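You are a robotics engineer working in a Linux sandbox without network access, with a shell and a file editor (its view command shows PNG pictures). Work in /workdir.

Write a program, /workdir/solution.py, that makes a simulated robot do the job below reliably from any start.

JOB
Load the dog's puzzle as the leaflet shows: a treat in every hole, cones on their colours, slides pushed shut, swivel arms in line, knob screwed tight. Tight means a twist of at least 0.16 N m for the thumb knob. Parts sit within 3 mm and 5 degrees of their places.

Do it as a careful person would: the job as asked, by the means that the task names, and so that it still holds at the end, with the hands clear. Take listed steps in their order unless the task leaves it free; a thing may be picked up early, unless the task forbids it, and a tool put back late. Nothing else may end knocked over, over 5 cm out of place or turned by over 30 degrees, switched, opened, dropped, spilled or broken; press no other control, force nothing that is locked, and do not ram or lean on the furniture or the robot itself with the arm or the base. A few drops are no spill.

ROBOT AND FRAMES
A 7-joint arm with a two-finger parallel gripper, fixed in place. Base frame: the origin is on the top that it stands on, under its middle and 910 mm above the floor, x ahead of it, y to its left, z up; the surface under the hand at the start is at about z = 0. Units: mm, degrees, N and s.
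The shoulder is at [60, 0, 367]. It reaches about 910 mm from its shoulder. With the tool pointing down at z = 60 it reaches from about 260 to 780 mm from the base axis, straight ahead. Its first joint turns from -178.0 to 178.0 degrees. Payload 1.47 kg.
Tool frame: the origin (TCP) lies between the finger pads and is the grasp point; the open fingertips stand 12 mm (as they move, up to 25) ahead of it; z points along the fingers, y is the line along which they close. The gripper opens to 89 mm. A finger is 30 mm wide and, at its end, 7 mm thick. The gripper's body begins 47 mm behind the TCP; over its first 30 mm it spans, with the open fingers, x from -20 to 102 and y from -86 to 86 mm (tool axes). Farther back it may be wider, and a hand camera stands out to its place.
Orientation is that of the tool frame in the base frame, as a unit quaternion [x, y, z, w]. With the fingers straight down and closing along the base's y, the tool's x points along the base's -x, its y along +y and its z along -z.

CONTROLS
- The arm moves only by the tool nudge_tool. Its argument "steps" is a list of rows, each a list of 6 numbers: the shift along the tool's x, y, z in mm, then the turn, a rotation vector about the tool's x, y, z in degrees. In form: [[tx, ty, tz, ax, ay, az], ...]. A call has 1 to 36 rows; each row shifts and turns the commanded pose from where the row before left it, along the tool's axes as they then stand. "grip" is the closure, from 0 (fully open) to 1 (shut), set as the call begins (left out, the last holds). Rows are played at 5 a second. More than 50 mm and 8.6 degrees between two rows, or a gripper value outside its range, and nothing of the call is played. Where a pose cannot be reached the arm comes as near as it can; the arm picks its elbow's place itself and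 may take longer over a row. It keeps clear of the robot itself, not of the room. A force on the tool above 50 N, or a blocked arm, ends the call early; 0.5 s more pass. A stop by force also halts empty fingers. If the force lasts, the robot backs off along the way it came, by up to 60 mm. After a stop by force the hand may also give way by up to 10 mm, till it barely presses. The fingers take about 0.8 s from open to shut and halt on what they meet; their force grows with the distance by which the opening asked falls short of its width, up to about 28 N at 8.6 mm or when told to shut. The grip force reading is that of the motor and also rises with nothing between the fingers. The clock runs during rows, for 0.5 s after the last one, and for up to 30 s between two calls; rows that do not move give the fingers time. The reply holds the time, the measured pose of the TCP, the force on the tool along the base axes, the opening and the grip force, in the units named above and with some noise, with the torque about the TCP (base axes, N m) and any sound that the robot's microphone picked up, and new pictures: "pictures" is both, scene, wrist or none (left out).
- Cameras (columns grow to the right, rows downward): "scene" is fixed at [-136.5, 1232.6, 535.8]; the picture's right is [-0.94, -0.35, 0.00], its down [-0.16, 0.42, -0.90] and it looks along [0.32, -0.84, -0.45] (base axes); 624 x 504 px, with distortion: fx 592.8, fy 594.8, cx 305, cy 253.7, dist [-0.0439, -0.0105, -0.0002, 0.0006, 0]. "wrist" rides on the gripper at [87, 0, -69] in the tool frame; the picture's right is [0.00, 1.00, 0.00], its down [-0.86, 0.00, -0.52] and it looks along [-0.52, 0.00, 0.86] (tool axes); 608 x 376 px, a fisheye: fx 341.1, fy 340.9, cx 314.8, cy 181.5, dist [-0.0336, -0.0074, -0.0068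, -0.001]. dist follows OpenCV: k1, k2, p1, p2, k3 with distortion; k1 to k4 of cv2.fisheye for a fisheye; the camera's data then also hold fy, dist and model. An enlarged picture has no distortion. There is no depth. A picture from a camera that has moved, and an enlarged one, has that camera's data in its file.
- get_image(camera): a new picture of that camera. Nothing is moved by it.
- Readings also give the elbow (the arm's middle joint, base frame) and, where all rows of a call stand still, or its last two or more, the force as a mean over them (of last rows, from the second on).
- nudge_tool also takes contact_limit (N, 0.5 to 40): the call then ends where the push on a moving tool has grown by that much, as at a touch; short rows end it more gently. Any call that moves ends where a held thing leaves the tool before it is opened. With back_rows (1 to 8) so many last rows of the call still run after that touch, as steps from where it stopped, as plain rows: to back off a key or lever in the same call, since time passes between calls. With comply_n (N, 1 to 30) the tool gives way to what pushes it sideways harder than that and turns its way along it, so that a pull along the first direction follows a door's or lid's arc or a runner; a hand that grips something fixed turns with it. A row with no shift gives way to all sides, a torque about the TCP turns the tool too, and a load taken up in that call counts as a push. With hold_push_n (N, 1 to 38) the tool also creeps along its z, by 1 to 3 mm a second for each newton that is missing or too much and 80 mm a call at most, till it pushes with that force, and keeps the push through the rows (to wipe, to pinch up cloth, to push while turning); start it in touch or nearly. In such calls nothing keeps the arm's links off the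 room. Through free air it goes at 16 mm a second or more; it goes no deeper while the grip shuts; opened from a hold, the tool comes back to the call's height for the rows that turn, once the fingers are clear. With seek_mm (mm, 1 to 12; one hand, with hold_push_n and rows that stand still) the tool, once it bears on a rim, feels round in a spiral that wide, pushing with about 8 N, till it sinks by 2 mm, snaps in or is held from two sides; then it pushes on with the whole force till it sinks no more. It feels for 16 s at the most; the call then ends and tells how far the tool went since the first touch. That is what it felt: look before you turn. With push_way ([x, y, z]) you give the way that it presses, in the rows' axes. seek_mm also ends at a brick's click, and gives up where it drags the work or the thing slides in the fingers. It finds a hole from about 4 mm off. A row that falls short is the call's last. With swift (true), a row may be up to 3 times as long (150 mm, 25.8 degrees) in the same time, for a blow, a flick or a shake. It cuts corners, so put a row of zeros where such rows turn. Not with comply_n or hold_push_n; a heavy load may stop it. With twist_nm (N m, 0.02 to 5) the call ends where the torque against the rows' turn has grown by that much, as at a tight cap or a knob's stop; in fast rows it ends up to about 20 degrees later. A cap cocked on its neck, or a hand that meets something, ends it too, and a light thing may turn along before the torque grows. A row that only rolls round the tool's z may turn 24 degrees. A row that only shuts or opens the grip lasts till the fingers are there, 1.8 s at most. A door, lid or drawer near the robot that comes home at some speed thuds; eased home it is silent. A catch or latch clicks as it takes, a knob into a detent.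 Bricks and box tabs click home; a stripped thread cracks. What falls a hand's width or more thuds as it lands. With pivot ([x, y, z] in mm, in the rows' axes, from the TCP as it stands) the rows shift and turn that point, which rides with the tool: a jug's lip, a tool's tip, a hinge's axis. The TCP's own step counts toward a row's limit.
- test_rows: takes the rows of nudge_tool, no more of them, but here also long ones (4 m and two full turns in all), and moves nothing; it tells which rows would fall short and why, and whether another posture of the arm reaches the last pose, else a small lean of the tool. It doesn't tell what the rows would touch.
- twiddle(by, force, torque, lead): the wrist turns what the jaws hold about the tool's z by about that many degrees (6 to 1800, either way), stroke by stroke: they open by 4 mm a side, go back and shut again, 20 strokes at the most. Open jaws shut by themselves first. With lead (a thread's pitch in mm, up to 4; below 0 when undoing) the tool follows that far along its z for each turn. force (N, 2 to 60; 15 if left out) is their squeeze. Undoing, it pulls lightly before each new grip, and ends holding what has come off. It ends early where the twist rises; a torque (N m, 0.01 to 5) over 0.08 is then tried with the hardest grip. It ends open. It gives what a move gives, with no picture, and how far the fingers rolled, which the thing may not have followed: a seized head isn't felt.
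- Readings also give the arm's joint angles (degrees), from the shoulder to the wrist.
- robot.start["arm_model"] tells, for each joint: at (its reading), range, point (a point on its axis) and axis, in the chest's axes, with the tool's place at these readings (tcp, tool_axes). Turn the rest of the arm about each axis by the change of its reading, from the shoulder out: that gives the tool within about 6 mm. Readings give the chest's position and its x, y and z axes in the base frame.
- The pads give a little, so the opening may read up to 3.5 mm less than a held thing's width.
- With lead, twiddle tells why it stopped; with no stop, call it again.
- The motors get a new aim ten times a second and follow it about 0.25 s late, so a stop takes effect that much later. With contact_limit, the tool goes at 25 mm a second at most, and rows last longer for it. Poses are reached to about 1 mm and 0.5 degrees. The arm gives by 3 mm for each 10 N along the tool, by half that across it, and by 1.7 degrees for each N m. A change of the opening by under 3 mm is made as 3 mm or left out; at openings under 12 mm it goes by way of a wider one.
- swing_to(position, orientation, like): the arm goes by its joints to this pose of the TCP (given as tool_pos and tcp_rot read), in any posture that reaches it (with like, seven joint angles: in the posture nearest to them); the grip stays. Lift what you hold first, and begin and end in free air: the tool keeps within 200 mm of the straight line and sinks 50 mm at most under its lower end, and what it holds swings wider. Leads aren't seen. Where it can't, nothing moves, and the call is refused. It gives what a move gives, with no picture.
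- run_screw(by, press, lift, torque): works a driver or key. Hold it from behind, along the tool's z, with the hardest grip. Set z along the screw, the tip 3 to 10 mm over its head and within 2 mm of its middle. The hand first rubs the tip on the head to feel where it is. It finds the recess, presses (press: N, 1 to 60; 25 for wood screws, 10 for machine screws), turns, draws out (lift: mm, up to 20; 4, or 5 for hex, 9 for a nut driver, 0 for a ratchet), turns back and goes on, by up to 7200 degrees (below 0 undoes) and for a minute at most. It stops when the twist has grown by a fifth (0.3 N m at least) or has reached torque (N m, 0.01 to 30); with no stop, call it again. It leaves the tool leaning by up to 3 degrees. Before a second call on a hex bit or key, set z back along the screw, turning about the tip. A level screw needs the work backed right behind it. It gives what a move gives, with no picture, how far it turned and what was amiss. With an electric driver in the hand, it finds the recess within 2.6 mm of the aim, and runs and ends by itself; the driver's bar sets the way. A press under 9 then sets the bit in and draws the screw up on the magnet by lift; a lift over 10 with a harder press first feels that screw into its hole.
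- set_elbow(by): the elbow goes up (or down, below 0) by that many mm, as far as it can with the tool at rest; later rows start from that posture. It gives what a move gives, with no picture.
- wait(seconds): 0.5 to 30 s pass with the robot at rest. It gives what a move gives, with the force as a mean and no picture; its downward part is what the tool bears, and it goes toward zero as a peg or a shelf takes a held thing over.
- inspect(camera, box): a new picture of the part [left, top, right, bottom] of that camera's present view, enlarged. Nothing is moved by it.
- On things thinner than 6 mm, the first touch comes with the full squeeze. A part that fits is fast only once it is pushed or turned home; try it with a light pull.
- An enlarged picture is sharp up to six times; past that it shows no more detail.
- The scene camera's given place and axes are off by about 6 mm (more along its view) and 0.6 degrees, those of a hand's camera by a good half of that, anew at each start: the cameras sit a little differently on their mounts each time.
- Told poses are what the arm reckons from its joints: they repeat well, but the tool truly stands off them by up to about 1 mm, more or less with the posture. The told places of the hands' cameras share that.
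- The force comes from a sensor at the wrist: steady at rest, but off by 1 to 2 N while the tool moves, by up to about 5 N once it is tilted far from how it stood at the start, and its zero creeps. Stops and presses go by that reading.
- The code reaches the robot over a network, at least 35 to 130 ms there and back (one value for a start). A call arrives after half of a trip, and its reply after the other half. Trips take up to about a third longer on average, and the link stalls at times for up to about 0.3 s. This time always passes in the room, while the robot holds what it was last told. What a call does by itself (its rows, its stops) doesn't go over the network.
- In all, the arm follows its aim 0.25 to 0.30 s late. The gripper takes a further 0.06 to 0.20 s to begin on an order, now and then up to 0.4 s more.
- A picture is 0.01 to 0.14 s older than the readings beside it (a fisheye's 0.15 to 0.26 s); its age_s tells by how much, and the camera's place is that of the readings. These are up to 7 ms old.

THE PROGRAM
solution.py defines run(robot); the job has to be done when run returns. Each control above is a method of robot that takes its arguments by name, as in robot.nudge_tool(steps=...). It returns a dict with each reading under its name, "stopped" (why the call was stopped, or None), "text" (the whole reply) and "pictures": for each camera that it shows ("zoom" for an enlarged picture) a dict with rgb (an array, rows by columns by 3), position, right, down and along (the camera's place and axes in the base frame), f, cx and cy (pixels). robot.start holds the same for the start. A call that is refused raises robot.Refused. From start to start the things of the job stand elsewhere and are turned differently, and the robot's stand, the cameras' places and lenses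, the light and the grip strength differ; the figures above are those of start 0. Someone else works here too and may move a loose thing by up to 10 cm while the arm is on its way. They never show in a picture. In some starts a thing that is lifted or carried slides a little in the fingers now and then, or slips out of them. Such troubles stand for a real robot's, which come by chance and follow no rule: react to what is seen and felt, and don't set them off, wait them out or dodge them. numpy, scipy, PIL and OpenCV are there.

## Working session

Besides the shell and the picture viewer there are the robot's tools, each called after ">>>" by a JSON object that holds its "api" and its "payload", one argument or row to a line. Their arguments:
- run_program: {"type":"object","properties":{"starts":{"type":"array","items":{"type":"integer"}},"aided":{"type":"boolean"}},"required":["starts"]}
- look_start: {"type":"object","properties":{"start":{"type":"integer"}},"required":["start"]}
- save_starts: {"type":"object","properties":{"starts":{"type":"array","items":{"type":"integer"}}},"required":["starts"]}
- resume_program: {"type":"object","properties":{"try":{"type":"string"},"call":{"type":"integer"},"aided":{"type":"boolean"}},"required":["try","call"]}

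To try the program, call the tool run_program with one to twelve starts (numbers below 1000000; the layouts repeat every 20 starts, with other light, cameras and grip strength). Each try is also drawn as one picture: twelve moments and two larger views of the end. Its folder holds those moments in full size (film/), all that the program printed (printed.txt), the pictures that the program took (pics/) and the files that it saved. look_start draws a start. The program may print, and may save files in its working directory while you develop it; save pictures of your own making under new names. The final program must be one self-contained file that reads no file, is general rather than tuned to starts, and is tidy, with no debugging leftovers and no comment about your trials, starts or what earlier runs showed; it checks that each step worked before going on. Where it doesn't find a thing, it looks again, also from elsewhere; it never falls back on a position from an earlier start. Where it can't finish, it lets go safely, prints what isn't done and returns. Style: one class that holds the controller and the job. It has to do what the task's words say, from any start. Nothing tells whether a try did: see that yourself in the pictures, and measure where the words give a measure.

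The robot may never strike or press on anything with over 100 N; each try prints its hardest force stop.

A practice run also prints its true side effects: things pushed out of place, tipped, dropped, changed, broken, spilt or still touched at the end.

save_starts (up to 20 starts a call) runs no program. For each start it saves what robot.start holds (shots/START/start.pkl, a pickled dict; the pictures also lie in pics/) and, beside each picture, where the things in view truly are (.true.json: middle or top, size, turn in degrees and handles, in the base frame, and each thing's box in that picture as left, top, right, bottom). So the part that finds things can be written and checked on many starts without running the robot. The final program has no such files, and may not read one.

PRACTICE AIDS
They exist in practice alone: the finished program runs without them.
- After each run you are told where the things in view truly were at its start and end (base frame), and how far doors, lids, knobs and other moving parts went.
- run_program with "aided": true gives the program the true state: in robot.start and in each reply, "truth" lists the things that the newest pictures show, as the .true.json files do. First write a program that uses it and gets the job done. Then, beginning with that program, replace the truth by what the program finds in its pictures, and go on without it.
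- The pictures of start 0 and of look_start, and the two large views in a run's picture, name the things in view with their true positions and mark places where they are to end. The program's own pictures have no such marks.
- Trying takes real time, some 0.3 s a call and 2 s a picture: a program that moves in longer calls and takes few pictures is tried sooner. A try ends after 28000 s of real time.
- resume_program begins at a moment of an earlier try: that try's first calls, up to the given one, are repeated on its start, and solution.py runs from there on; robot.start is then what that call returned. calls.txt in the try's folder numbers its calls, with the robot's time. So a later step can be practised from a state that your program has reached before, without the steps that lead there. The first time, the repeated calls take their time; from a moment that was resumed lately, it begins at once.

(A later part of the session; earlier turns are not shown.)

View /workdir/runs/012_start1/film.png

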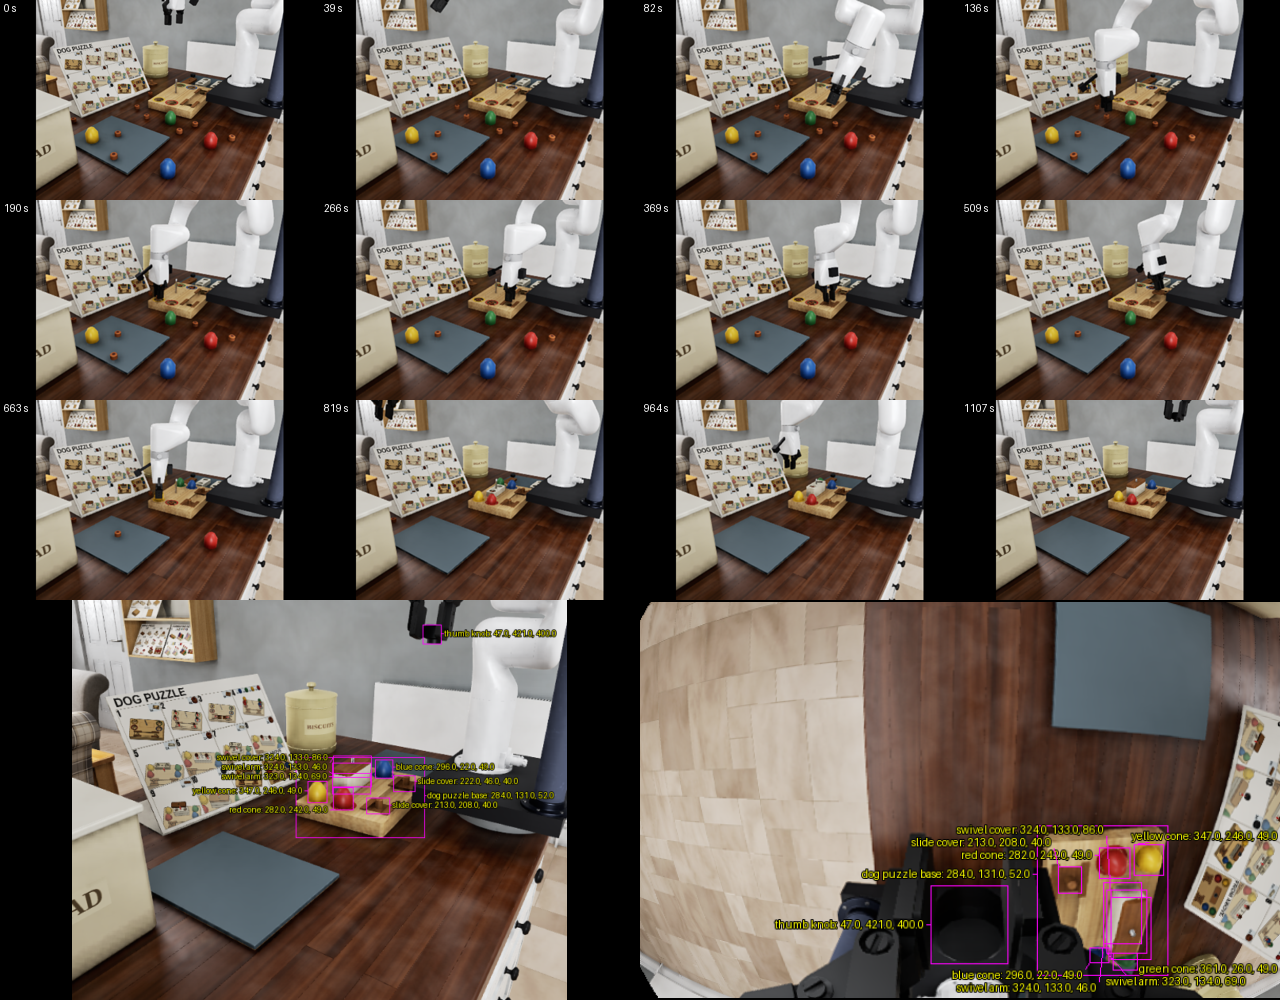

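```bash
cd /workdir; ls; wc -l src/*; cat build.sh; cat src/a_head.py
```

```text
build.sh
c1.py
c2.py
cmp.py
dbg.py
e1.py
e2.py
e3.py
e4.py
e5.py
ed.py
final.py
g1.py
g2.py
he6.pkl
he6b.pkl
he6c.pkl
kin.py
lib.py
m1.py
m2.py
m3.py
meas.py
mk.sh
mont.py
off.py
pics
refine.py
runs
shots
show.py
solution.py
src
start0
sum.py
t1.py
t2.py
t3.py
t4.py
t5.py
t6.py
t7.py
vis.py
x_full.py
x_study.py
x_survey.py
  223 src/a_head.py
  287 src/b_see.py
  259 src/c_move.py
  242 src/d_scene.py
  149 src/e_plan.py
  324 src/f_job.py
 1484 total
#!/bin/bash
# ./build.sh [experiment.py]: final.py = the program; solution.py = program + debug hooks (+ experiment); ./build.sh final: solution.py = program
cd /workdir; cat src/a_head.py src/c_move.py src/b_see.py src/d_scene.py $(ls src/[e-z]_*.py 2>/dev/null) > final.py
if [ "$1" = final ]; then cp final.py solution.py; else cat final.py dbg.py ${1:-x_full.py} > solution.py; fi
python -c "import ast;ast.parse(open('solution.py').read())"
"""Loads the dog's puzzle as its leaflet shows, guided by the wrist camera.

The robot surveys the counter, calibrates its camera on the puzzle's base and then
fetches part after part: it measures the part, plans a grasp that suits both the
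pick and the seat, measures the part again in the fingers, seats it by touch and
looks whether it sits. Lengths are in mm, angles in degrees, poses are 4x4 matrices.
"""
from types import SimpleNamespace as Record

import cv2
import numpy as np
from scipy import ndimage
from scipy.spatial.transform import Rotation

X, Y, Z = np.eye(3)


def shift(x=0.0, y=0.0, z=0.0):
    """Translations; the arguments broadcast."""
    offset = np.stack(np.broadcast_arrays(x, y, z), -1)
    pose = np.zeros(offset.shape[:-1] + (4, 4)) + np.eye(4)
    pose[..., :3, 3] = offset
    return pose


def turn(axis, angle):
    """Rotations about a unit axis through the origin; the angle broadcasts."""
    cross = np.zeros((4, 4))
    cross[:3, :3] = np.cross(np.eye(3), axis)
    angle = np.radians(angle)[..., None, None]
    return np.eye(4) + np.sin(angle) * cross + (1 - np.cos(angle)) * (cross @ cross)


def step(vector):
    """The pose for a shift and a rotation vector, six numbers."""
    pose = shift(*vector[:3])
    pose[:3, :3] = Rotation.from_rotvec(vector[3:], degrees=True).as_matrix()
    return pose


def gap(start, end):
    """Shift and rotation vector from one pose to another, along the base axes."""
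    spin = Rotation.from_matrix(end[..., :3, :3] @ start[..., :3, :3].swapaxes(-1, -2))
    return np.concatenate([end[..., :3, 3] - start[..., :3, 3], spin.as_rotvec(degrees=True)], -1)


def moved(pose, vector):
    """The pose after a shift and a turn about its own origin, along the base axes."""
    return shift(*pose[:3, 3]) @ step(vector) @ shift(*-pose[:3, 3]) @ pose


def carry(pose, points):
    return points @ pose[..., :3, :3].swapaxes(-1, -2) + pose[..., None, :3, 3]


def norm(vectors):
    return np.linalg.norm(vectors, axis=-1)


def unit(vectors):
    return vectors / (norm(vectors)[..., None] + 1e-12)


def tilt(pose):
    """The angle between a pose's z axis and the vertical."""
    return np.degrees(np.arccos(np.clip(pose[..., 2, 2], -1, 1)))


def heading(vector):
    return np.degrees(np.arctan2(vector[..., 1], vector[..., 0]))


def dotted(starts, ends, left, right, sharp):
    """Points along edges, as rows: place, direction, both faces' normals, length, sharpness."""
    lengths = norm(ends - starts)
    counts = np.ceil(lengths / 4).astype(int)
    edge = np.repeat(np.arange(len(counts)), counts)
    along = np.concatenate([(np.arange(n) + 0.5) / n for n in counts])[:, None]
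    run = (ends - starts)[edge]
    return np.c_[starts[edge] + along * run, unit(run), left[edge], right[edge],
                 lengths[edge] / counts[edge], sharp[edge]]


def solid(profile, core=(0, 0), at=(0, 0), sides=32):
    """A convex body: a profile of (radius, height) swept round a rectangle of half sizes core."""
    radius, height = np.array(profile, float).T
    angle = (np.arange(sides) + 0.5) * 2 * np.pi / sides
    spoke = np.c_[np.cos(angle), np.sin(angle)]
    plan = at + np.sign(spoke) * core + radius[:, None, None] * spoke
    rings = np.dstack([plan, np.repeat(height[:, None], sides, 1)])
    out, up = np.r_[0, np.diff(height), 0][:, None], np.r_[-1, -np.diff(radius), 1][:, None]
    between = angle + np.pi / sides
    faces = unit(np.dstack([out * np.cos(between), out * np.sin(between), up + 0 * between]))
    starts = np.r_[rings, rings[:-1]].reshape(-1, 3)
    ends = np.r_[np.roll(rings, -1, 1), rings[1:]].reshape(-1, 3)
    left = np.r_[faces[:-1], np.roll(faces[1:-1], 1, 1)].reshape(-1, 3)
    right = np.r_[faces[1:], faces[1:-1]].reshape(-1, 3)
    normals = np.unique(faces.reshape(-1, 3).round(9), axis=0)
    corners = rings.reshape(-1, 3)
    return Record(corners=corners, normals=normals, offsets=(corners @ normals.T).max(0),
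                  edges=dotted(starts, ends, left, right, (left * right).sum(1) < 0.75))


def block(x0, x1, y0, y1, z0, z1):
    return solid([(0, z0), (0, z1)], (abs(x1 - x0) / 2, abs(y1 - y0) / 2),
                 ((x0 + x1) / 2, (y0 + y1) / 2), 4)


def circle(radius, x, y, z, facing=1):
    """The edge points of a hole's rim or a painted circle on a level face."""
    angle = np.linspace(0, 2 * np.pi, 33)
    ring = np.c_[x + radius * np.cos(angle), y + radius * np.sin(angle), z + 0 * angle]
    normal = np.tile(facing * Z, (32, 1))
    return dotted(ring[:-1], ring[1:], normal, normal, np.ones(32))


def shape(solids, marks=(), seen_from=-1, **traits):
    """A thing made of convex bodies; its edges below the height seen_from are not used."""
    corners = np.vstack([body.corners for body in solids])
    edges = np.vstack([body.edges for body in solids] + list(marks))
    return Record(solids=solids, corners=corners, middle=(corners.min(0) + corners.max(0)) / 2,
                  edges=edges[edges[:, 2] > seen_from], **traits)


def part_model(solids, marks=(), round=True, squeeze=8, spins=(0,), aside=(0, 2.5, 5, 8, 11),
               lowest=-99, rests=(0,), rights=0, count=1, **traits):
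    """A part, standing on z = 0, and how it may be held.

    width: between the pads, of which they are asked for squeeze less; side: the heights where
    they can bear; spins: their directions; aside: how far they may be off its axis; lowest: the
    height that they must stay above; rests: the tilts in which it may be found; rights: the tilt
    from which it falls back on its foot; count: how many there are.
    """
    return shape(solids, marks, round=round, squeeze=squeeze, spins=spins, lowest=lowest,
                 aside=np.unique(np.r_[aside, np.negative(aside)]), rests=rests, rights=rights,
                 count=count, **traits)


def seat_for(kind, name, pose, rim, routes=None, fall=0):
    """A part's place: rim is the top of what it has to pass, fall how far it may be let fall.

    Each of the routes lists the poses through which it is pushed home.
    """
    routes = pose[None, None] if routes is None else routes
    return Record(kind=kind, name=name, pose=pose, rim=rim, routes=routes, fall=fall)


# The puzzle, in the frame of its base: x along the long side, y away from the channel.
DECK, CHANNEL_Y, CHANNEL_FLOOR, POST_Y, POST_TOP = 34.0, -66.0, 26.0, 40.0, 104.2
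RINGS = {'blue': (110, 5), 'green': (110, 70), 'yellow': (-110, 70), 'red': (-110, 5)}
BASE = shape(
    [solid([(8.2, 0), (8.2, DECK)], (141.8, 96.8)),
     solid([(4, DECK), (4, POST_TOP - 1), (3, POST_TOP)], at=(0, POST_Y), sides=16)]
    + [block(45.3 * i, 111.9 * i, CHANNEL_Y + 18.15 * j, CHANNEL_Y + 31.9 * j, DECK, DECK + 3.3)
       for i in (-1, 1) for j in (-1, 1)],
    [circle(28.4, x, y, DECK) for x, y in RINGS.values()], seen_from=DECK - 0.1, round=False)
CHANNEL = block(-105, 105, CHANNEL_Y - 23, CHANNEL_Y + 23, 0, CHANNEL_FLOOR)
WELLS = ([solid([(28, DECK - 5), (28, DECK)], at=place, sides=16) for place in RINGS.values()]
         + [solid([(14, 20), (14, CHANNEL_FLOOR)], at=(x, CHANNEL_Y), sides=16) for x in (-80, 80)])
KNOB_TWIST, KNOB_LEAD = 0.25, 1.25      # N m, with a margin over the 0.16 asked for; mm a turn
BASE_TINT = np.array([1.42, 1.0, 0.42])  # of its wood, in linear light

PARTS = {
    'arm': part_model(
        [solid([(8.2, 0), (8.2, 23)], (51.8, 14.8))],
        [circle(4.5, 0, 0, 23), circle(14.9, -36, 0, 23), circle(14.9, 36, 0, 23)],
        colour='white', round=False, width=46, side=(0, 23), aside=(0, 15, 30), count=2),
    'lid': part_model(
        [solid([(8.2, 0), (8.2, 11.8)], (51.7, 14.8))], [circle(4.5, 0, 0, 11.8)],
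        colour='brown', round=False, width=46, side=(0, 12), aside=(0, 15, 30)),
    'slide': part_model(
        [solid([(4, 0), (4, 6.8)], (21, 19)), solid([(8, 6.8), (8, 26), (6, 28)])],
        colour='brown', round=False, width=16, squeeze=3.7, side=(7, 26), spins=range(60, 121, 15),
        aside=(0, 4, 8), lowest=9, count=2),
    'treat': part_model(
        [solid([(9, 0), (11, 2), (11, 14), (9, 16)], sides=24)], [circle(5.15, 0, 0, 16)],
        colour='brown', width=22, squeeze=2.5, side=(2, 14), rests=(0, 38, 90), rights=28, count=10),
    'knob': part_model(
        [solid([(7, 0), (7, 7)]), solid([(14.7, 7), (14.7, 20), (11.75, 23)])],
        colour='black', width=29.5, side=(7, 20), rests=(0, 60, 90, 180), rights=8),
    **{colour: part_model(
        [solid([(19.6, 0), (21, 1.6), (21, 30), (11, 46), (6, 50)])], [circle(18.5, 0, 0, 0, -1)],
        colour=colour, width=42, squeeze=4, side=(2, 30), aside=(0, 4, 8, 12),
        rests=(0, 18, 90, 122), rights=15) for colour in RINGS},
}


def leaflet():
    """The seats, in the order in which the leaflet fills them."""
    sides = (('left', -1), ('right', 1))
    for colour, (x, y) in RINGS.items():
        yield seat_for('treat', f'treat under the {colour} cone', shift(x, y, 18.3), DECK, fall=20)
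    for side, sign in sides:
        yield seat_for('treat', f'treat under the {side} slide', shift(sign * 80, CHANNEL_Y, 8),
                       CHANNEL_FLOOR, fall=28)
    for side, sign in sides:
        routes = shift(np.linspace((0, -15, 15), [sign * 80.3] * 3, 4).T, CHANNEL_Y, CHANNEL_FLOOR)
        yield seat_for('slide', f'{side} slide', routes[0, -1], DECK, routes)
    for colour, (x, y) in RINGS.items():
        yield seat_for(colour, f'{colour} cone', shift(x, y, 24), DECK)
    for tier, z in (('lower', DECK), ('upper', DECK + 23)):
        yield seat_for('arm', f'{tier} swivel arm', shift(0, POST_Y, z), POST_TOP)
        for side, sign in sides:
            yield seat_for('treat', f'{side} treat in the {tier} arm',
                           shift(sign * 36, POST_Y, z + 4.7), z + 23, fall=22)
    yield seat_for('lid', 'lid', shift(0, POST_Y, DECK + 46), POST_TOP)
    yield seat_for('knob', 'knob', shift(0, POST_Y, DECK + 58), POST_TOP,
                   shift(0, POST_Y, POST_TOP - 2)[None, None])


# The robot's own stand and its hand behind the fingers (tool frame).
POLE, POLE_CLEARANCE = (-110, 170), 125
STAND = [block(-140, 135, -110, 216, 0, 100), solid([(107, 0), (107, 60)]),
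         solid([(65, 100), (65, 430)], at=(60, 0)), solid([(45, 100), (45, 900)], at=POLE)]
PALM = [block(-20, 20, -52, 52, -77, -47), block(-37, 37, -50, 50, -150, -77),
        block(74, 110, -14, 14, -98, -62), block(37, 74, -6, 6, -135, -85),
        block(-62, -37, -16, 16, -135, -95), block(-40, 40, -56, 56, -190, -150)]
FULL_OPENING, PLAY = 88.7, 8.0      # PLAY: how much wider than a part the fingers open
BLOCKED = 1e4                       # the cost of what can't be done
GOOD_FIT, FAIR_FIT = 0.75, 0.5      # shares of a model's edges found in the pictures
MAT_HEIGHT, CLUTTER_HEIGHT = 10.0, 340.0
FLIP = np.diag([1.0, -1.0, -1.0, 1.0])
MAP_CORNER, MAP_SIZE = np.array([-450.0, -900.0]), (1380, 1800)
```

```bash
cd /workdir; cat src/c_move.py src/b_see.py
```

```text
class PuzzleLoader:
    """The controller and the job."""

    def __init__(self, robot):
        self.robot, self.state, self.at_rest = robot, robot.start, None
        self.aim = self.tool()              # the pose last commanded
        self.hand_eye = np.eye(4)           # correction of the camera's mount, in the tool frame
        self.balance = np.ones(3, np.float32)
        self.counter_warmth = 0.03
        self.base = self.held = None
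        self.loose, self.seated = [], []
        self.balked = []                    # tool poses that proved to be out of reach
        self.ground = np.zeros(MAP_SIZE, np.float32)
        self.elbow_room = np.full(MAP_SIZE, 500, np.float32)    # distance to bulky things
        self.tabletop = self.in_view = self.in_the_open = None
        self.lens = self.record(robot.start['pictures']['wrist'])
        model, chest = robot.start['arm_model'], shift(*robot.start['chest position'])
        chest[:3, :3] = np.transpose(robot.start['chest axes'])
        tcp = shift(*model['tcp'])
        tcp[:3, :3] = Rotation.from_matrix(np.transpose(model['tool_axes'])).as_matrix()
        self.arm = Record(at=np.array(model['at']), limits=np.transpose(model['range']),
                          points=carry(chest, np.array(model['point'])), tool=chest @ tcp,
                          axes=unit(np.array(model['axis']) @ chest[:3, :3].T))
        self.shoulder = self.arm.points[0]
        self.redraw()

    # ---------------------------------------------------------------- the arm and the hand

    def tool(self):
        pose = shift(*self.state['tool_pos'])
        pose[:3, :3] = Rotation.from_quat(self.state['tcp_rot']).as_matrix()
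        return pose

    @staticmethod
    def fingertip(opening):
        """How far the fingertips stand ahead of the TCP; they swing on links."""
        return np.sqrt(57.4 ** 2 - (opening - 17) ** 2 / 4) - 32.2

    def fingers(self, opening):
        tip, half = self.fingertip(opening), opening / 2
        return [body for side in (-1, 1) for body in (
            block(-15, 15, side * half, side * (half + 7), tip - 39, tip),
            block(-9, 9, side * (half + 7), side * (half + 14), tip - 39, tip - 11),
            block(-15, 15, side * (half + 1), side * (half + 18), tip - 52, tip - 39),
            block(-15, 15, side * (half - 8), side * (half + 42), tip - 100, tip - 52))]

    def forward(self, joints):
        """Tool poses, and the joints' places and axes, for rows of joint angles."""
        frames, places, axes = np.eye(4) + np.zeros((len(joints), 1, 1)), [], []
        for point, axis, angle in zip(self.arm.points, self.arm.axes, (joints - self.arm.at).T):
            places.append(frames[:, :3, :3] @ point + frames[:, :3, 3])
            axes.append(frames[:, :3, :3] @ axis)
            frames = frames @ (shift(*point) @ turn(axis, angle) @ shift(*-point))
        return frames @ self.arm.tool, np.stack(places, 1), np.stack(axes, 1)

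    def inverse(self, poses, seed=None):
        """Elbow-up joint angles for rows of tool poses, and whether they reach them."""
        if seed is None:
            joints = np.tile([0.0, 10, 0, 120, 0, 50, 0], (len(poses), 1))
            joints[:, 0] = heading(poses[:, :3, 3] - 200 * poses[:, :3, 2] - self.shoulder)
            rest = self.forward(joints)[0][:, :3, :3].swapaxes(1, 2) @ poses[:, :3, :3]
            joints[:, 6] = np.degrees(np.arctan2(rest[:, 1, 0] - rest[:, 0, 1],
                                                 rest[:, 0, 0] + rest[:, 1, 1]))
        else:
            joints = seed + np.zeros((len(poses), 7))
        freedom = np.array([1, 1, 0.15, 1, 1, 1, 1])
        low, high = self.arm.limits + np.array([[2], [-2]])
        low[3] = 33                         # short of the stretched elbow
        for _ in range(30):
            now, places, axes = self.forward(joints)
            error = gap(now, poses) * [1, 1, 1, 3.5, 3.5, 3.5]
            slope = np.dstack([np.radians(np.cross(axes, now[:, None, :3, 3] - places)), 3.5 * axes])
            slope = slope * freedom[:, None]
            pull = np.linalg.solve(slope.swapaxes(1, 2) @ slope + 0.02 * np.eye(6), error[..., None])
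            change = freedom * (slope @ pull)[..., 0]
            change /= np.maximum(1, abs(change).max(1, keepdims=True) / 20)
            joints = np.clip(joints + change, low, high)
            if abs(change).max() < 0.02:
                break
        return joints, norm(error) < 1

    def line(self, goal, pace=40.0, **options):
        """Moves the tool straight to a pose, pace mm a row; False if something stopped it."""
        start, way = self.aim, gap(self.aim, goal)
        count = int(np.clip(np.ceil(max(norm(way[:3]) / pace, norm(way[3:]) / 6)), 1, 36))
        poses = [moved(start, way * row / count) for row in range(count + 1)]
        rows = [gap(np.eye(4), np.linalg.inv(before) @ after).tolist()
                for before, after in zip(poses, poses[1:])]
        self.state = self.robot.nudge_tool(steps=rows, **options)
        self.aim = self.tool() if self.state['stopped'] else goal
        return not self.state['stopped']

    def feel(self, goal, pace=5.0, force=4.0):
        """A slow straight move that ends at the first touch; False if it did touch."""
        return self.line(goal, pace, contact_limit=force)

    def rise(self, height):
        return self.line(shift(z=height) @ self.aim, 15)

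    def trim(self, goal):
        """Works off the arm's own positioning error."""
        for _ in range(3):
            error = gap(self.tool(), goal)
            if norm(error[:2]) < 0.25 and abs(error[2]) < 0.5 and norm(error[3:]) < 0.35:
                return
            self.feel(moved(self.aim, 0.8 * error))

    def open_to(self, opening):
        grip = float(np.clip(1 - opening / FULL_OPENING, 0, 1))
        self.state = self.robot.nudge_tool(steps=[[0.0] * 6], grip=grip)

    def swing(self, goal, joints):
        """Moves by the joints, in legs short enough to stay near the straight line."""
        start = np.array(self.state['joint angles'])
        legs = int(abs(joints[0] - start[0]) // 65) + 1
        stops = np.linspace(start, joints, legs + 1)[1:]
        for pose, like in zip([*self.forward(stops)[0][:-1], goal], stops):
            try:
                self.state = self.robot.swing_to(
                    position=pose[:3, 3].tolist(), like=like.tolist(),
                    orientation=Rotation.from_matrix(pose[:3, :3]).as_quat().tolist())
            except self.robot.Refused:
                return False
            self.aim = self.tool() if self.state['stopped'] else pose
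            if self.state['stopped']:
                return False
        return True

    def travel(self, goal):
        """Takes the hand to a pose through free air, as high as the way needs; False if it can't."""
        (end,), (reached,) = self.inverse(goal[None])
        if not reached:
            return False
        start, routes = np.array(self.state['joint angles']), []
        top = max(self.aim[2, 3], goal[2, 3])
        for extra, level in enumerate([None, *np.minimum(top + np.arange(0, 360, 50), max(top, 440))]):
            stops = [] if level is None else [*self.above(self.aim, start, level),
                                              *self.above(goal, end, level)]
            stops.append((goal, end))
            postures = [start] + [joints for _, joints in stops]
            path = np.vstack([np.linspace(one, other, 8 + int(abs(other - one).max() / 6))
                              for one, other in zip(postures, postures[1:])])
            hazard = self.hazard(path).sum()
            routes.append((hazard + 8 * extra, stops))
            if hazard == 0:
                break
        return all(self.swing(*stop) for stop in min(routes, key=lambda route: route[0])[1])

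    def above(self, pose, joints, level):
        """A waypoint over a pose at the given level, moved toward mid reach if need be."""
        if level - pose[2, 3] < 15:
            return []
        radial = (pose[:3, 3] - self.shoulder) * [1, 1, 0]
        offsets = np.linspace(0, 1, 9)[:, None] * (430 * unit(radial) - radial)
        poses = shift(offsets[:, 0], offsets[:, 1], level - pose[2, 3]) @ pose
        postures, reached = self.inverse(poses, joints)
        reached &= self.cramped(postures) <= max(self.cramped(joints[None])[0], 5)
        return [(poses[index], postures[index]) for index in np.flatnonzero(reached)[:1]]

    # ---------------------------------------------------------------- keeping clear

    def likeliest(self, kind):
        """The most credible loose parts of a kind, as many as must still lie about."""
        left = PARTS[kind].count - sum(seat.kind == kind for seat in self.seated)
        left -= bool(self.held and self.held.kind == kind)
        parts = [part for part in self.loose if part.kind == kind]
        return sorted(parts, key=lambda part: -part.merit)[:left]

    def bodies(self, without=None):
        """The convex bodies of the base and the parts, each with its pose."""
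        things = [(self.base, BASE)] if self.base is not None else []
        things += [(self.base @ seat.pose, PARTS[seat.kind]) for seat in self.seated]
        things += [(part.pose, model) for kind, model in PARTS.items()
                   for part in self.likeliest(kind) if part is not without]
        return [(pose, body) for pose, model in things for body in model.solids]

    def redraw(self, without=None):
        """Draws the height maps (1 mm cells), widened by several margins."""
        heights = self.ground.copy()

        def stamp(pose, body, combine=np.maximum):
            corners = carry(pose, body.corners)
            cells = corners[:, :2] - MAP_CORNER
            low = np.clip(cells.min(0), 0, MAP_SIZE).astype(int)
            patch = heights[low[0]:max(int(cells[:, 0].max()) + 2, 0),
                            low[1]:max(int(cells[:, 1].max()) + 2, 0)]
            if patch.size:
                inside = self.footprint(body, pose, patch.shape, MAP_CORNER + low, 1)
                patch[inside] = combine(patch[inside], corners[:, 2].max())

        for index, (pose, body) in enumerate(self.bodies(without)):
            stamp(pose, body)
            if index == 0 and self.base is not None:
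                stamp(self.base, CHANNEL, np.minimum)
        for body in STAND:
            stamp(np.eye(4), body)
        self.heights = {0: heights}
        for narrow, wide in ((0, 2), (2, 6), (6, 12)):
            self.heights[wide] = cv2.dilate(self.heights[narrow], self.disc(wide - narrow))
        for margin in (22, 45):
            coarse = cv2.dilate(self.heights[12][::4, ::4], self.disc((margin - 10) // 4))
            self.heights[margin] = coarse.repeat(4, 0).repeat(4, 1)

    @staticmethod
    def read(layer, points):
        """A map's values under some points."""
        cells = np.clip((points[..., :2] - MAP_CORNER + 0.5).astype(int), 0, np.array(MAP_SIZE) - 1)
        return layer[cells[..., 0], cells[..., 1]]

    def depth(self, margin, points):
        """How far the deepest of the points lies under the height map with that margin."""
        return (self.read(self.heights[margin], points) - points[..., 2]).max(-1)

    def crowding(self, points, margin):
        """A cost for points that come within a margin of the bulky things on the counter."""
        room = np.maximum(self.read(self.elbow_room, points), points[..., 2] - CLUTTER_HEIGHT)
        room = room.min(-1)
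        return 0.4 * np.maximum(margin - room, 0) + 5 * np.maximum(margin - 22 - room, 0)

    @staticmethod
    def lattice(bodies, spacing):
        """Points on the faces of the bodies' bounding boxes."""
        points = []
        for body in bodies:
            low, high = body.corners.min(0), body.corners.max(0)
            ticks = [np.linspace(a, b, int(np.ceil((b - a) / spacing)) + 1) for a, b in zip(low, high)]
            box = np.stack(np.meshgrid(*ticks), -1).reshape(-1, 3)
            points.append(box[((box == low) | (box == high)).any(1)])
        return np.vstack(points)

    def hand_points(self, opening):
        """Points on the fingers' ends, and on the rest of the hand."""
        fingers = self.fingers(opening)
        return (self.lattice(fingers[0:2] + fingers[4:6], 8),
                self.lattice(fingers[2:4] + fingers[6:8] + PALM, 19))

    def cramped(self, joints):
        """A cost for postures that twist the wrist or bring the links near the room or the pole."""
        places = self.forward(joints)[1][:, :, None]
        share = np.linspace(0, 1, 5)[:, None]
        upper, fore, wrist = (places[:, a] + share * (places[:, b] - places[:, a])
                              for a, b in ((1, 3), (3, 5), (5, 6)))
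        links = np.concatenate([fore[:, 2:], wrist], 1)
        pole = norm(np.concatenate([upper, fore], 1)[..., :2] - POLE).min(1)
        return (5 * np.maximum(POLE_CLEARANCE - pole, 0) + self.crowding(links, 70)
                + 0.5 * np.maximum(self.depth(45, links) + 45, 0)
                + np.maximum(abs(joints[:, 4]) - 70, 0) / 5)

    def hazard(self, joints):
        """A cost for postures in which the hand, its load or the arm would pass things closely."""
        points = np.vstack(self.hand_points(self.state['gripper_width']))
        if self.held:
            load = self.lattice(PARTS[self.held.kind].solids, 15)
            points = np.r_[points, carry(self.held.offset, load)]
        points = carry(self.forward(joints)[0], points)
        return (np.clip(self.depth(22, points) + 20, 0, 20) + self.crowding(points, 30)
                + 10 * np.clip(self.depth(6, points) + 5, 0, 40) + self.cramped(joints))

    # ---------------------------------------------------------------- pictures

    def eye(self, view):
        """The camera's pose for a picture, with the calibration applied."""
        return view.tool @ self.hand_eye @ view.mount

    def project(self, view, points):
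        eye = self.eye(view)
        local = (points - eye[:3, 3]) @ eye[:3, :3]
        if view.fisheye is None:
            scale = 1 / np.maximum(local[..., 2], 1e-3)
        else:
            off_axis = np.hypot(local[..., 0], local[..., 1]) + 1e-9
            angle = np.arctan2(off_axis, local[..., 2])
            scale = angle * np.polyval(view.fisheye, np.minimum(angle, 1.15) ** 2) / off_axis
        return (view.centre + view.focal * scale[..., None] * local[..., :2]).astype(np.float32)

    def record(self, picture):
        """Keeps a picture together with the state of the hand that took it."""
        camera = shift(*picture['position'])
        camera[:3, :3] = np.c_[picture['right'], picture['down'], picture['along']]
        camera[:3, :3] = Rotation.from_matrix(camera[:3, :3]).as_matrix()
        fisheye = picture.get('model') == 'fisheye'
        tool = self.tool()
        hand = [(tool, body) for body in self.fingers(self.state['gripper_width'])]
        if self.held:
            hand += [(tool @ self.held.offset, body) for body in PARTS[self.held.kind].solids]
        return Record(rgb=picture['rgb'], tool=tool, mount=np.linalg.inv(tool) @ camera,
                      hand=hand, blurs={}, masks=None,
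                      centre=np.array([picture['cx'], picture['cy']]),
                      focal=np.array([picture['f'], picture.get('fy', picture['f'])]),
                      fisheye=np.r_[picture['dist'][3::-1], 1] if fisheye else None)

    def settle(self):
        """Lets the arm come to rest; a picture is older than the readings beside it."""
        if self.state is not self.at_rest:
            self.state = self.at_rest = self.robot.wait(seconds=0.6)

    def photo(self):
        self.settle()
        return self.record(self.robot.get_image(camera='wrist')['pictures']['wrist'])

    def close_up(self, points, margin):
        """An enlarged picture of the given points, or the whole view if they are outside it."""
        self.settle()
        self.lens.tool = self.tool()
        pixels = self.project(self.lens, points)
        pad = margin * self.lens.focal[0] / norm(points.mean(0) - self.eye(self.lens)[:3, 3])
        middle = (pixels.min(0) + pixels.max(0)) / 2
        half = max(np.ptp(pixels, axis=0).max() / 2 + pad, 45)
        low = np.maximum(middle - half, 0)
        high = np.minimum(middle + half, self.lens.rgb.shape[1::-1])
        if min(high - low) < 40:
            return self.photo()
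        box = [int(edge) for edge in (*low, *high)]
        return self.record(self.robot.inspect(camera='wrist', box=box)['pictures']['zoom'])

    def silhouette(self, view, bodies, grow=0):
        """The pixels that placed convex bodies cover."""
        mask = np.zeros(view.rgb.shape[:2], np.uint8)
        eye = self.eye(view)
        for pose, body in bodies:
            points = carry(pose, body.edges[:, :3])
            points = points[unit(points - eye[:3, 3]) @ eye[:3, 2] > 0.2]
            if len(points) > 2:
                hull = cv2.convexHull(self.project(view, points).round().astype(np.int32))
                cv2.fillConvexPoly(mask, hull, 1)
        return cv2.dilate(mask, self.disc(grow)) > 0

    @staticmethod
    def disc(radius):
        return cv2.getStructuringElement(cv2.MORPH_ELLIPSE, (2 * radius + 1, 2 * radius + 1))

    def colours(self, view):
        """How much each pixel of a wide picture looks like each material, from 0 to 1.

        Red minus blue in linear light is the main cue, since glare leaves it unchanged.
        """
        if view.masks is None:
            light = (cv2.GaussianBlur(view.rgb.astype(np.float32), (0, 0), 0.8) / 255) ** 2.2
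            red, green, blue = np.moveaxis(light * self.balance + 2e-4, 2, 0)
            hue = (green - blue) / np.maximum(red - blue, 1e-4)
            reddish = (hue > 0) & (hue < 0.42) & (red > 1.35 * green)
            plain = reddish & (red < 0.2) & (red > 0.008)
            if plain.mean() > 0.08:
                self.counter_warmth = np.median((red - blue)[plain])
            warmth, bright = (red - blue) / self.counter_warmth, green / self.counter_warmth
            grey = (red < 1.3 * green) & (green < 1.3 * red) & (green < 1.7 * blue)
            view.masks = {
                'red': (red > 6.5 * green) & (hue < 0.08) & (warmth > 1.5),
                'yellow': (green > 6 * blue) & (hue > 0.4) & (red > green) & (warmth > 3),
                'green': (green > 2.1 * red) & (green > 1.5 * blue),
                'blue': (blue > 2.2 * green) & (green > 1.8 * red),
                'brown': (reddish & (hue > 0.08)) * np.clip((warmth - 1.4) / 1.2, 0, 1),
                'white': grey & (bright > 4.5),
                'black': (abs(warmth) < 0.4) & (bright < 1.1) & (red < 1.6 * green),
                'wood': (hue > 0.38) & (hue < 0.72) & (red > 2.1 * blue) & (warmth > 3),
                'mat': (green > 1.15 * red) & (blue > green) & (blue < 2 * green) & (warmth < -0.4),
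                'counter': reddish & (warmth < 2.5),
                'pale': ((bright > 1.0) & (red < 1.7 * green) & (red > 0.8 * green)
                         & (green < 5 * blue) & (blue < 1.25 * green)),
            }
            pale = cv2.morphologyEx(view.masks['pale'].astype(np.uint8), cv2.MORPH_OPEN, self.disc(2))
            view.bulky = cv2.morphologyEx(pale, cv2.MORPH_CLOSE, self.disc(9)) > 0
            robot = view.hand + [(np.eye(4), body) for body in STAND]
            view.usable = ~self.silhouette(view, robot, 8) & (view.rgb.max(2) > 0)
        return view.masks

    # ---------------------------------------------------------------- fitting models

    @staticmethod
    def hidden(points, eye, bodies):
        """Which points lie behind one of the placed convex bodies."""
        behind = np.zeros(len(points), bool)
        for pose, body in bodies:
            normals = body.normals @ pose[:3, :3].T
            depth = body.offsets - 0.3 - (points - pose[:3, 3]) @ normals.T
            rate = (eye - points) @ normals.T + 1e-9
            enter = np.where(rate < 0, depth / rate, 0).max(1)
            behind |= np.maximum(enter, 0) < np.where(rate > 0, depth / rate, 1).min(1)
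        return behind

    def outline(self, model, pose, view, cover):
        """The model's edge points that a picture shows, as rows in the model's frame."""
        eye = self.eye(view)[:3, 3]
        edges = model.edges
        toward = carry(np.linalg.inv(pose), eye[None]) - edges[:, :3]
        left, right = (toward * edges[:, 6:9]).sum(1) > 0, (toward * edges[:, 9:12]).sum(1) > 0
        edges = edges[(left != right) | (left & (edges[:, 13] > 0))]
        points = carry(pose, edges[:, :3])
        pixels = self.project(view, points)
        inside = ((pixels > 4) & (pixels < np.array(view.rgb.shape[1::-1]) - 5)).all(1)
        own = [(pose, body) for body in model.solids] if len(model.solids) > 1 else []
        return edges[inside][~self.hidden(points[inside], eye, own + view.hand + list(cover))]

    def find_edges(self, view, pose, edges, reach):
        """Seeks a colour step across each edge point, within reach mm."""
        points = carry(pose, edges[:, :3])
        sight = points - self.eye(view)[:3, 3]
        across = np.cross(unit(sight), edges[:, 3:6] @ pose[:3, :3].T)
        length = edges[:, 12] * norm(across)
        across = unit(across)
        pixel = norm(sight).mean() / view.focal[0]
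        stride = max(reach / 7, 0.4 * pixel, 0.08)
        blur = max(0, int(round(2 * np.log2(stride / pixel))) + 1)
        if blur not in view.blurs:
            view.blurs[blur] = cv2.GaussianBlur(view.rgb + np.float32(2), (0, 0),
                                                0.7 * 2 ** (blur / 2))
        ticks = np.arange(-9, 10) * stride
        pixels = self.project(view, points[:, None] + ticks[:, None] * across[:, None])
        profile = cv2.remap(view.blurs[blur], pixels, None, cv2.INTER_LINEAR,
                            borderMode=cv2.BORDER_REPLICATE)
        profile /= 2 * np.sqrt(profile.mean(1, keepdims=True))     # so that dark edges count too
        change = norm(profile[:, 2:] - profile[:, :-2])
        summit = (change[:, 1:-1] >= change[:, :-2]) & (change[:, 1:-1] > change[:, 2:])
        merit = summit * np.sqrt(change[:, 1:-1]) * np.exp(-(np.arange(-7, 8) / 6.5) ** 2)
        row, best = np.arange(len(points)), merit.argmax(1)
        before, peak, after = change[row, best], change[row, best + 1], change[row, best + 2]
        fraction = 0.5 * (before - after) / np.minimum(before - 2 * peak + after, -1e-6)
        offset = ticks[best + 2] + stride * np.clip(fraction, -0.5, 0.5)
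        trust = summit[row, best] * np.clip((peak - 0.08) / 0.2, 0, 1)
        return Record(points=points, sight=sight, across=across, offset=offset, trust=trust,
                      length=length, stride=stride, pixel=pixel)

    def fit(self, model, pose, views, reaches=(5, 3, 2, 1.2, 0.8), slack=(9,) * 6, cover=(),
            axes=np.eye(3), calibrate=False):
        """Moves a model until its edges lie on those in the pictures.

        slack is how far the pose may stray, in shifts along and turns about the given axes.
        Returns the pose and the share of the model's visible edges that were found.
        """
        start, score = pose, 0.0
        basis = np.kron(np.eye(2), axes)
        stiffness = np.diag(np.r_[np.zeros(6), [1 / 64] * 3, [1] * 3] if calibrate
                            else np.r_[np.zeros(6), [1e9] * 6])
        stiffness[:6, :6] = basis @ np.diag(1 / np.square(slack)) @ basis.T
        for reach in reaches:
            seen = [(view, self.outline(model, pose, view, cover)) for view in views]
            found = [(view, self.find_edges(view, pose, edges, reach))
                     for view, edges in seen if len(edges) > 5]
            if not found:
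                return pose, 0.0
            slopes = []
            for view, hit in found:
                lever = np.radians(np.cross(hit.points - pose[:3, 3], hit.across))
                swivel = np.radians(np.cross(hit.points - view.tool[:3, 3], hit.across))
                slopes.append(np.c_[hit.across, lever, -hit.across @ view.tool[:3, :3],
                                    -swivel @ view.tool[:3, :3]])
            slopes = np.vstack(slopes)
            offset, trust, length, stride, pixel = (
                np.concatenate([getattr(hit, name) + 0 * hit.offset for _, hit in found])
                for name in ('offset', 'trust', 'length', 'stride', 'pixel'))
            strayed = np.r_[gap(start, pose), gap(np.eye(4), self.hand_eye) * calibrate]
            change = np.zeros(12)
            for loose in (6, 3, 2, 1.5):
                miss = (offset - slopes @ change) / (loose * stride)
                weight = trust * length / 4 / (1 + miss ** 2) ** 2 / (0.04 + 4 * stride ** 2)
                change = np.linalg.solve((slopes.T * weight) @ slopes + stiffness,
                                         (slopes.T * weight) @ offset - stiffness @ strayed)
            pose = moved(pose, change[:6])
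            if calibrate:
                self.hand_eye = step(change[6:]) @ self.hand_eye
            close = np.abs(offset - slopes @ change) < 0.35 + 0.45 * pixel
            score = (length * trust * close).sum() / length.sum()
        return pose, score

    # ---------------------------------------------------------------- maps from above

    @staticmethod
    def grid(pitch, z=0.0):
        """The points of a map of the workspace, rows along x and columns along y."""
        x, y = (corner + np.arange(0, size, pitch) for corner, size in zip(MAP_CORNER, MAP_SIZE))
        return np.stack(np.broadcast_arrays(x[:, None], y, z), -1)

    def from_above(self, views, layers, z, pitch=2):
        """Blends picture masks on a level plane, trusting steep views most.

        layers(view) gives the masks and the pixels that count. Returns the maps and their weight.
        """
        points = self.grid(pitch, z)
        total, weight = 0, np.zeros(points.shape[:2], np.float32)
        for view in views:
            masks, valid = layers(view)
            eye = self.eye(view)[:3, 3]
            span = (eye[:2, None] + np.array([-1.2, 1.2]) * eye[2] - MAP_CORNER[:, None]) / pitch
            window = tuple(slice(max(int(low), 0), max(int(high), 1)) for low, high in span)
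            pixels = self.project(view, points[window])
            layer = np.zeros(weight.shape + (len(masks) + 1,), np.float32)
            for index, mask in enumerate([*masks, True]):
                layer[window + (index,)] = cv2.remap((mask * valid).astype(np.float32), pixels,
                                                     None, cv2.INTER_LINEAR)
            layer[window] *= unit(eye - points[window])[..., 2:] ** 8
            total, weight = total + layer[..., :-1], weight + layer[..., -1]
        return np.moveaxis(total, 2, 0) / (weight + 0.004), weight

    def footprint(self, model, pose, size, corner, pitch, grow=0):
        """The cells of a map that lie under a placed model, widened by grow mm."""
        cells = (carry(pose, model.corners)[:, :2] - corner) / pitch
        mask = np.zeros(size, np.uint8)
        cv2.fillConvexPoly(mask, cv2.convexHull((8 * cells[:, ::-1]).astype(np.int32)), 1, shift=3)
        return cv2.dilate(mask, self.disc(int(round(grow / pitch)))) > 0

    def matches(self, layer, model, pitch, least):
        """Yields the level poses where a map shows the model's footprint, best first."""
        half = int((norm(model.corners[:, :2]).max() + 12) / pitch)
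        patch = (2 * half + 1,) * 2, -half * pitch, pitch
        yaws = [0] if model.round else range(0, 180, 10)
        rows, columns = np.nonzero(layer > 0.3)
        if len(rows) == 0:
            return
        window = np.s_[rows.min():rows.max() + 1, columns.min():columns.max() + 1]
        best, best_yaw = np.zeros(layer.shape, np.float32), np.zeros(layer.shape)
        for yaw in yaws:
            inner, near, far = (self.footprint(model, turn(Z, yaw), *patch, grow)
                                for grow in (0, 3, 10))
            kernel = inner / inner.sum() - 0.9 * (far & ~near) / (far & ~near).sum()
            response = cv2.filter2D(layer[window], -1, kernel, borderType=cv2.BORDER_CONSTANT)
            best_yaw[window][response > best[window]] = yaw
            best[window] = np.maximum(best[window], response)
        while best.max() > least:
            cell = np.unravel_index(best.argmax(), best.shape)
            pose = shift(*MAP_CORNER + pitch * np.array(cell)) @ turn(Z, best_yaw[cell])
            yield pose, best[cell]
            best[self.footprint(model, pose, best.shape, MAP_CORNER, pitch, 8)] = 0

    def sample(self, views, points):
        """The median colour, in linear light, that pictures show at some points."""
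        colours = []
        for view in views:
            pixels = self.project(view, points)[None]
            usable = cv2.remap(view.usable.astype(np.uint8), pixels, None, cv2.INTER_NEAREST)
            colours.append(cv2.remap(view.rgb, pixels, None, cv2.INTER_LINEAR)[usable > 0])
        return (np.median(np.vstack(colours + [np.full((1, 3), 128)]), 0) / 255) ** 2.2

    def spot_base(self, views):
        """The rough pose of the base in wide pictures, or None."""
        (wood,), _ = self.from_above(
            views, lambda view: ([self.colours(view)['wood']], view.usable), DECK, 4)
        wood = cv2.morphologyEx(wood, cv2.MORPH_CLOSE, self.disc(9))
        for pose, _ in self.matches(wood, BASE, 4, 0.4):
            def redness(side):
                rings = [circle(25, side * 110, y, DECK)[:, :3] for y in (-70, -5, 5, 70)]
                red, green, _ = self.sample(views, carry(pose, np.vstack(rings)))
                return red / green
            return pose @ turn(Z, 0 if redness(-1) > redness(1) else 180)
        return None
```

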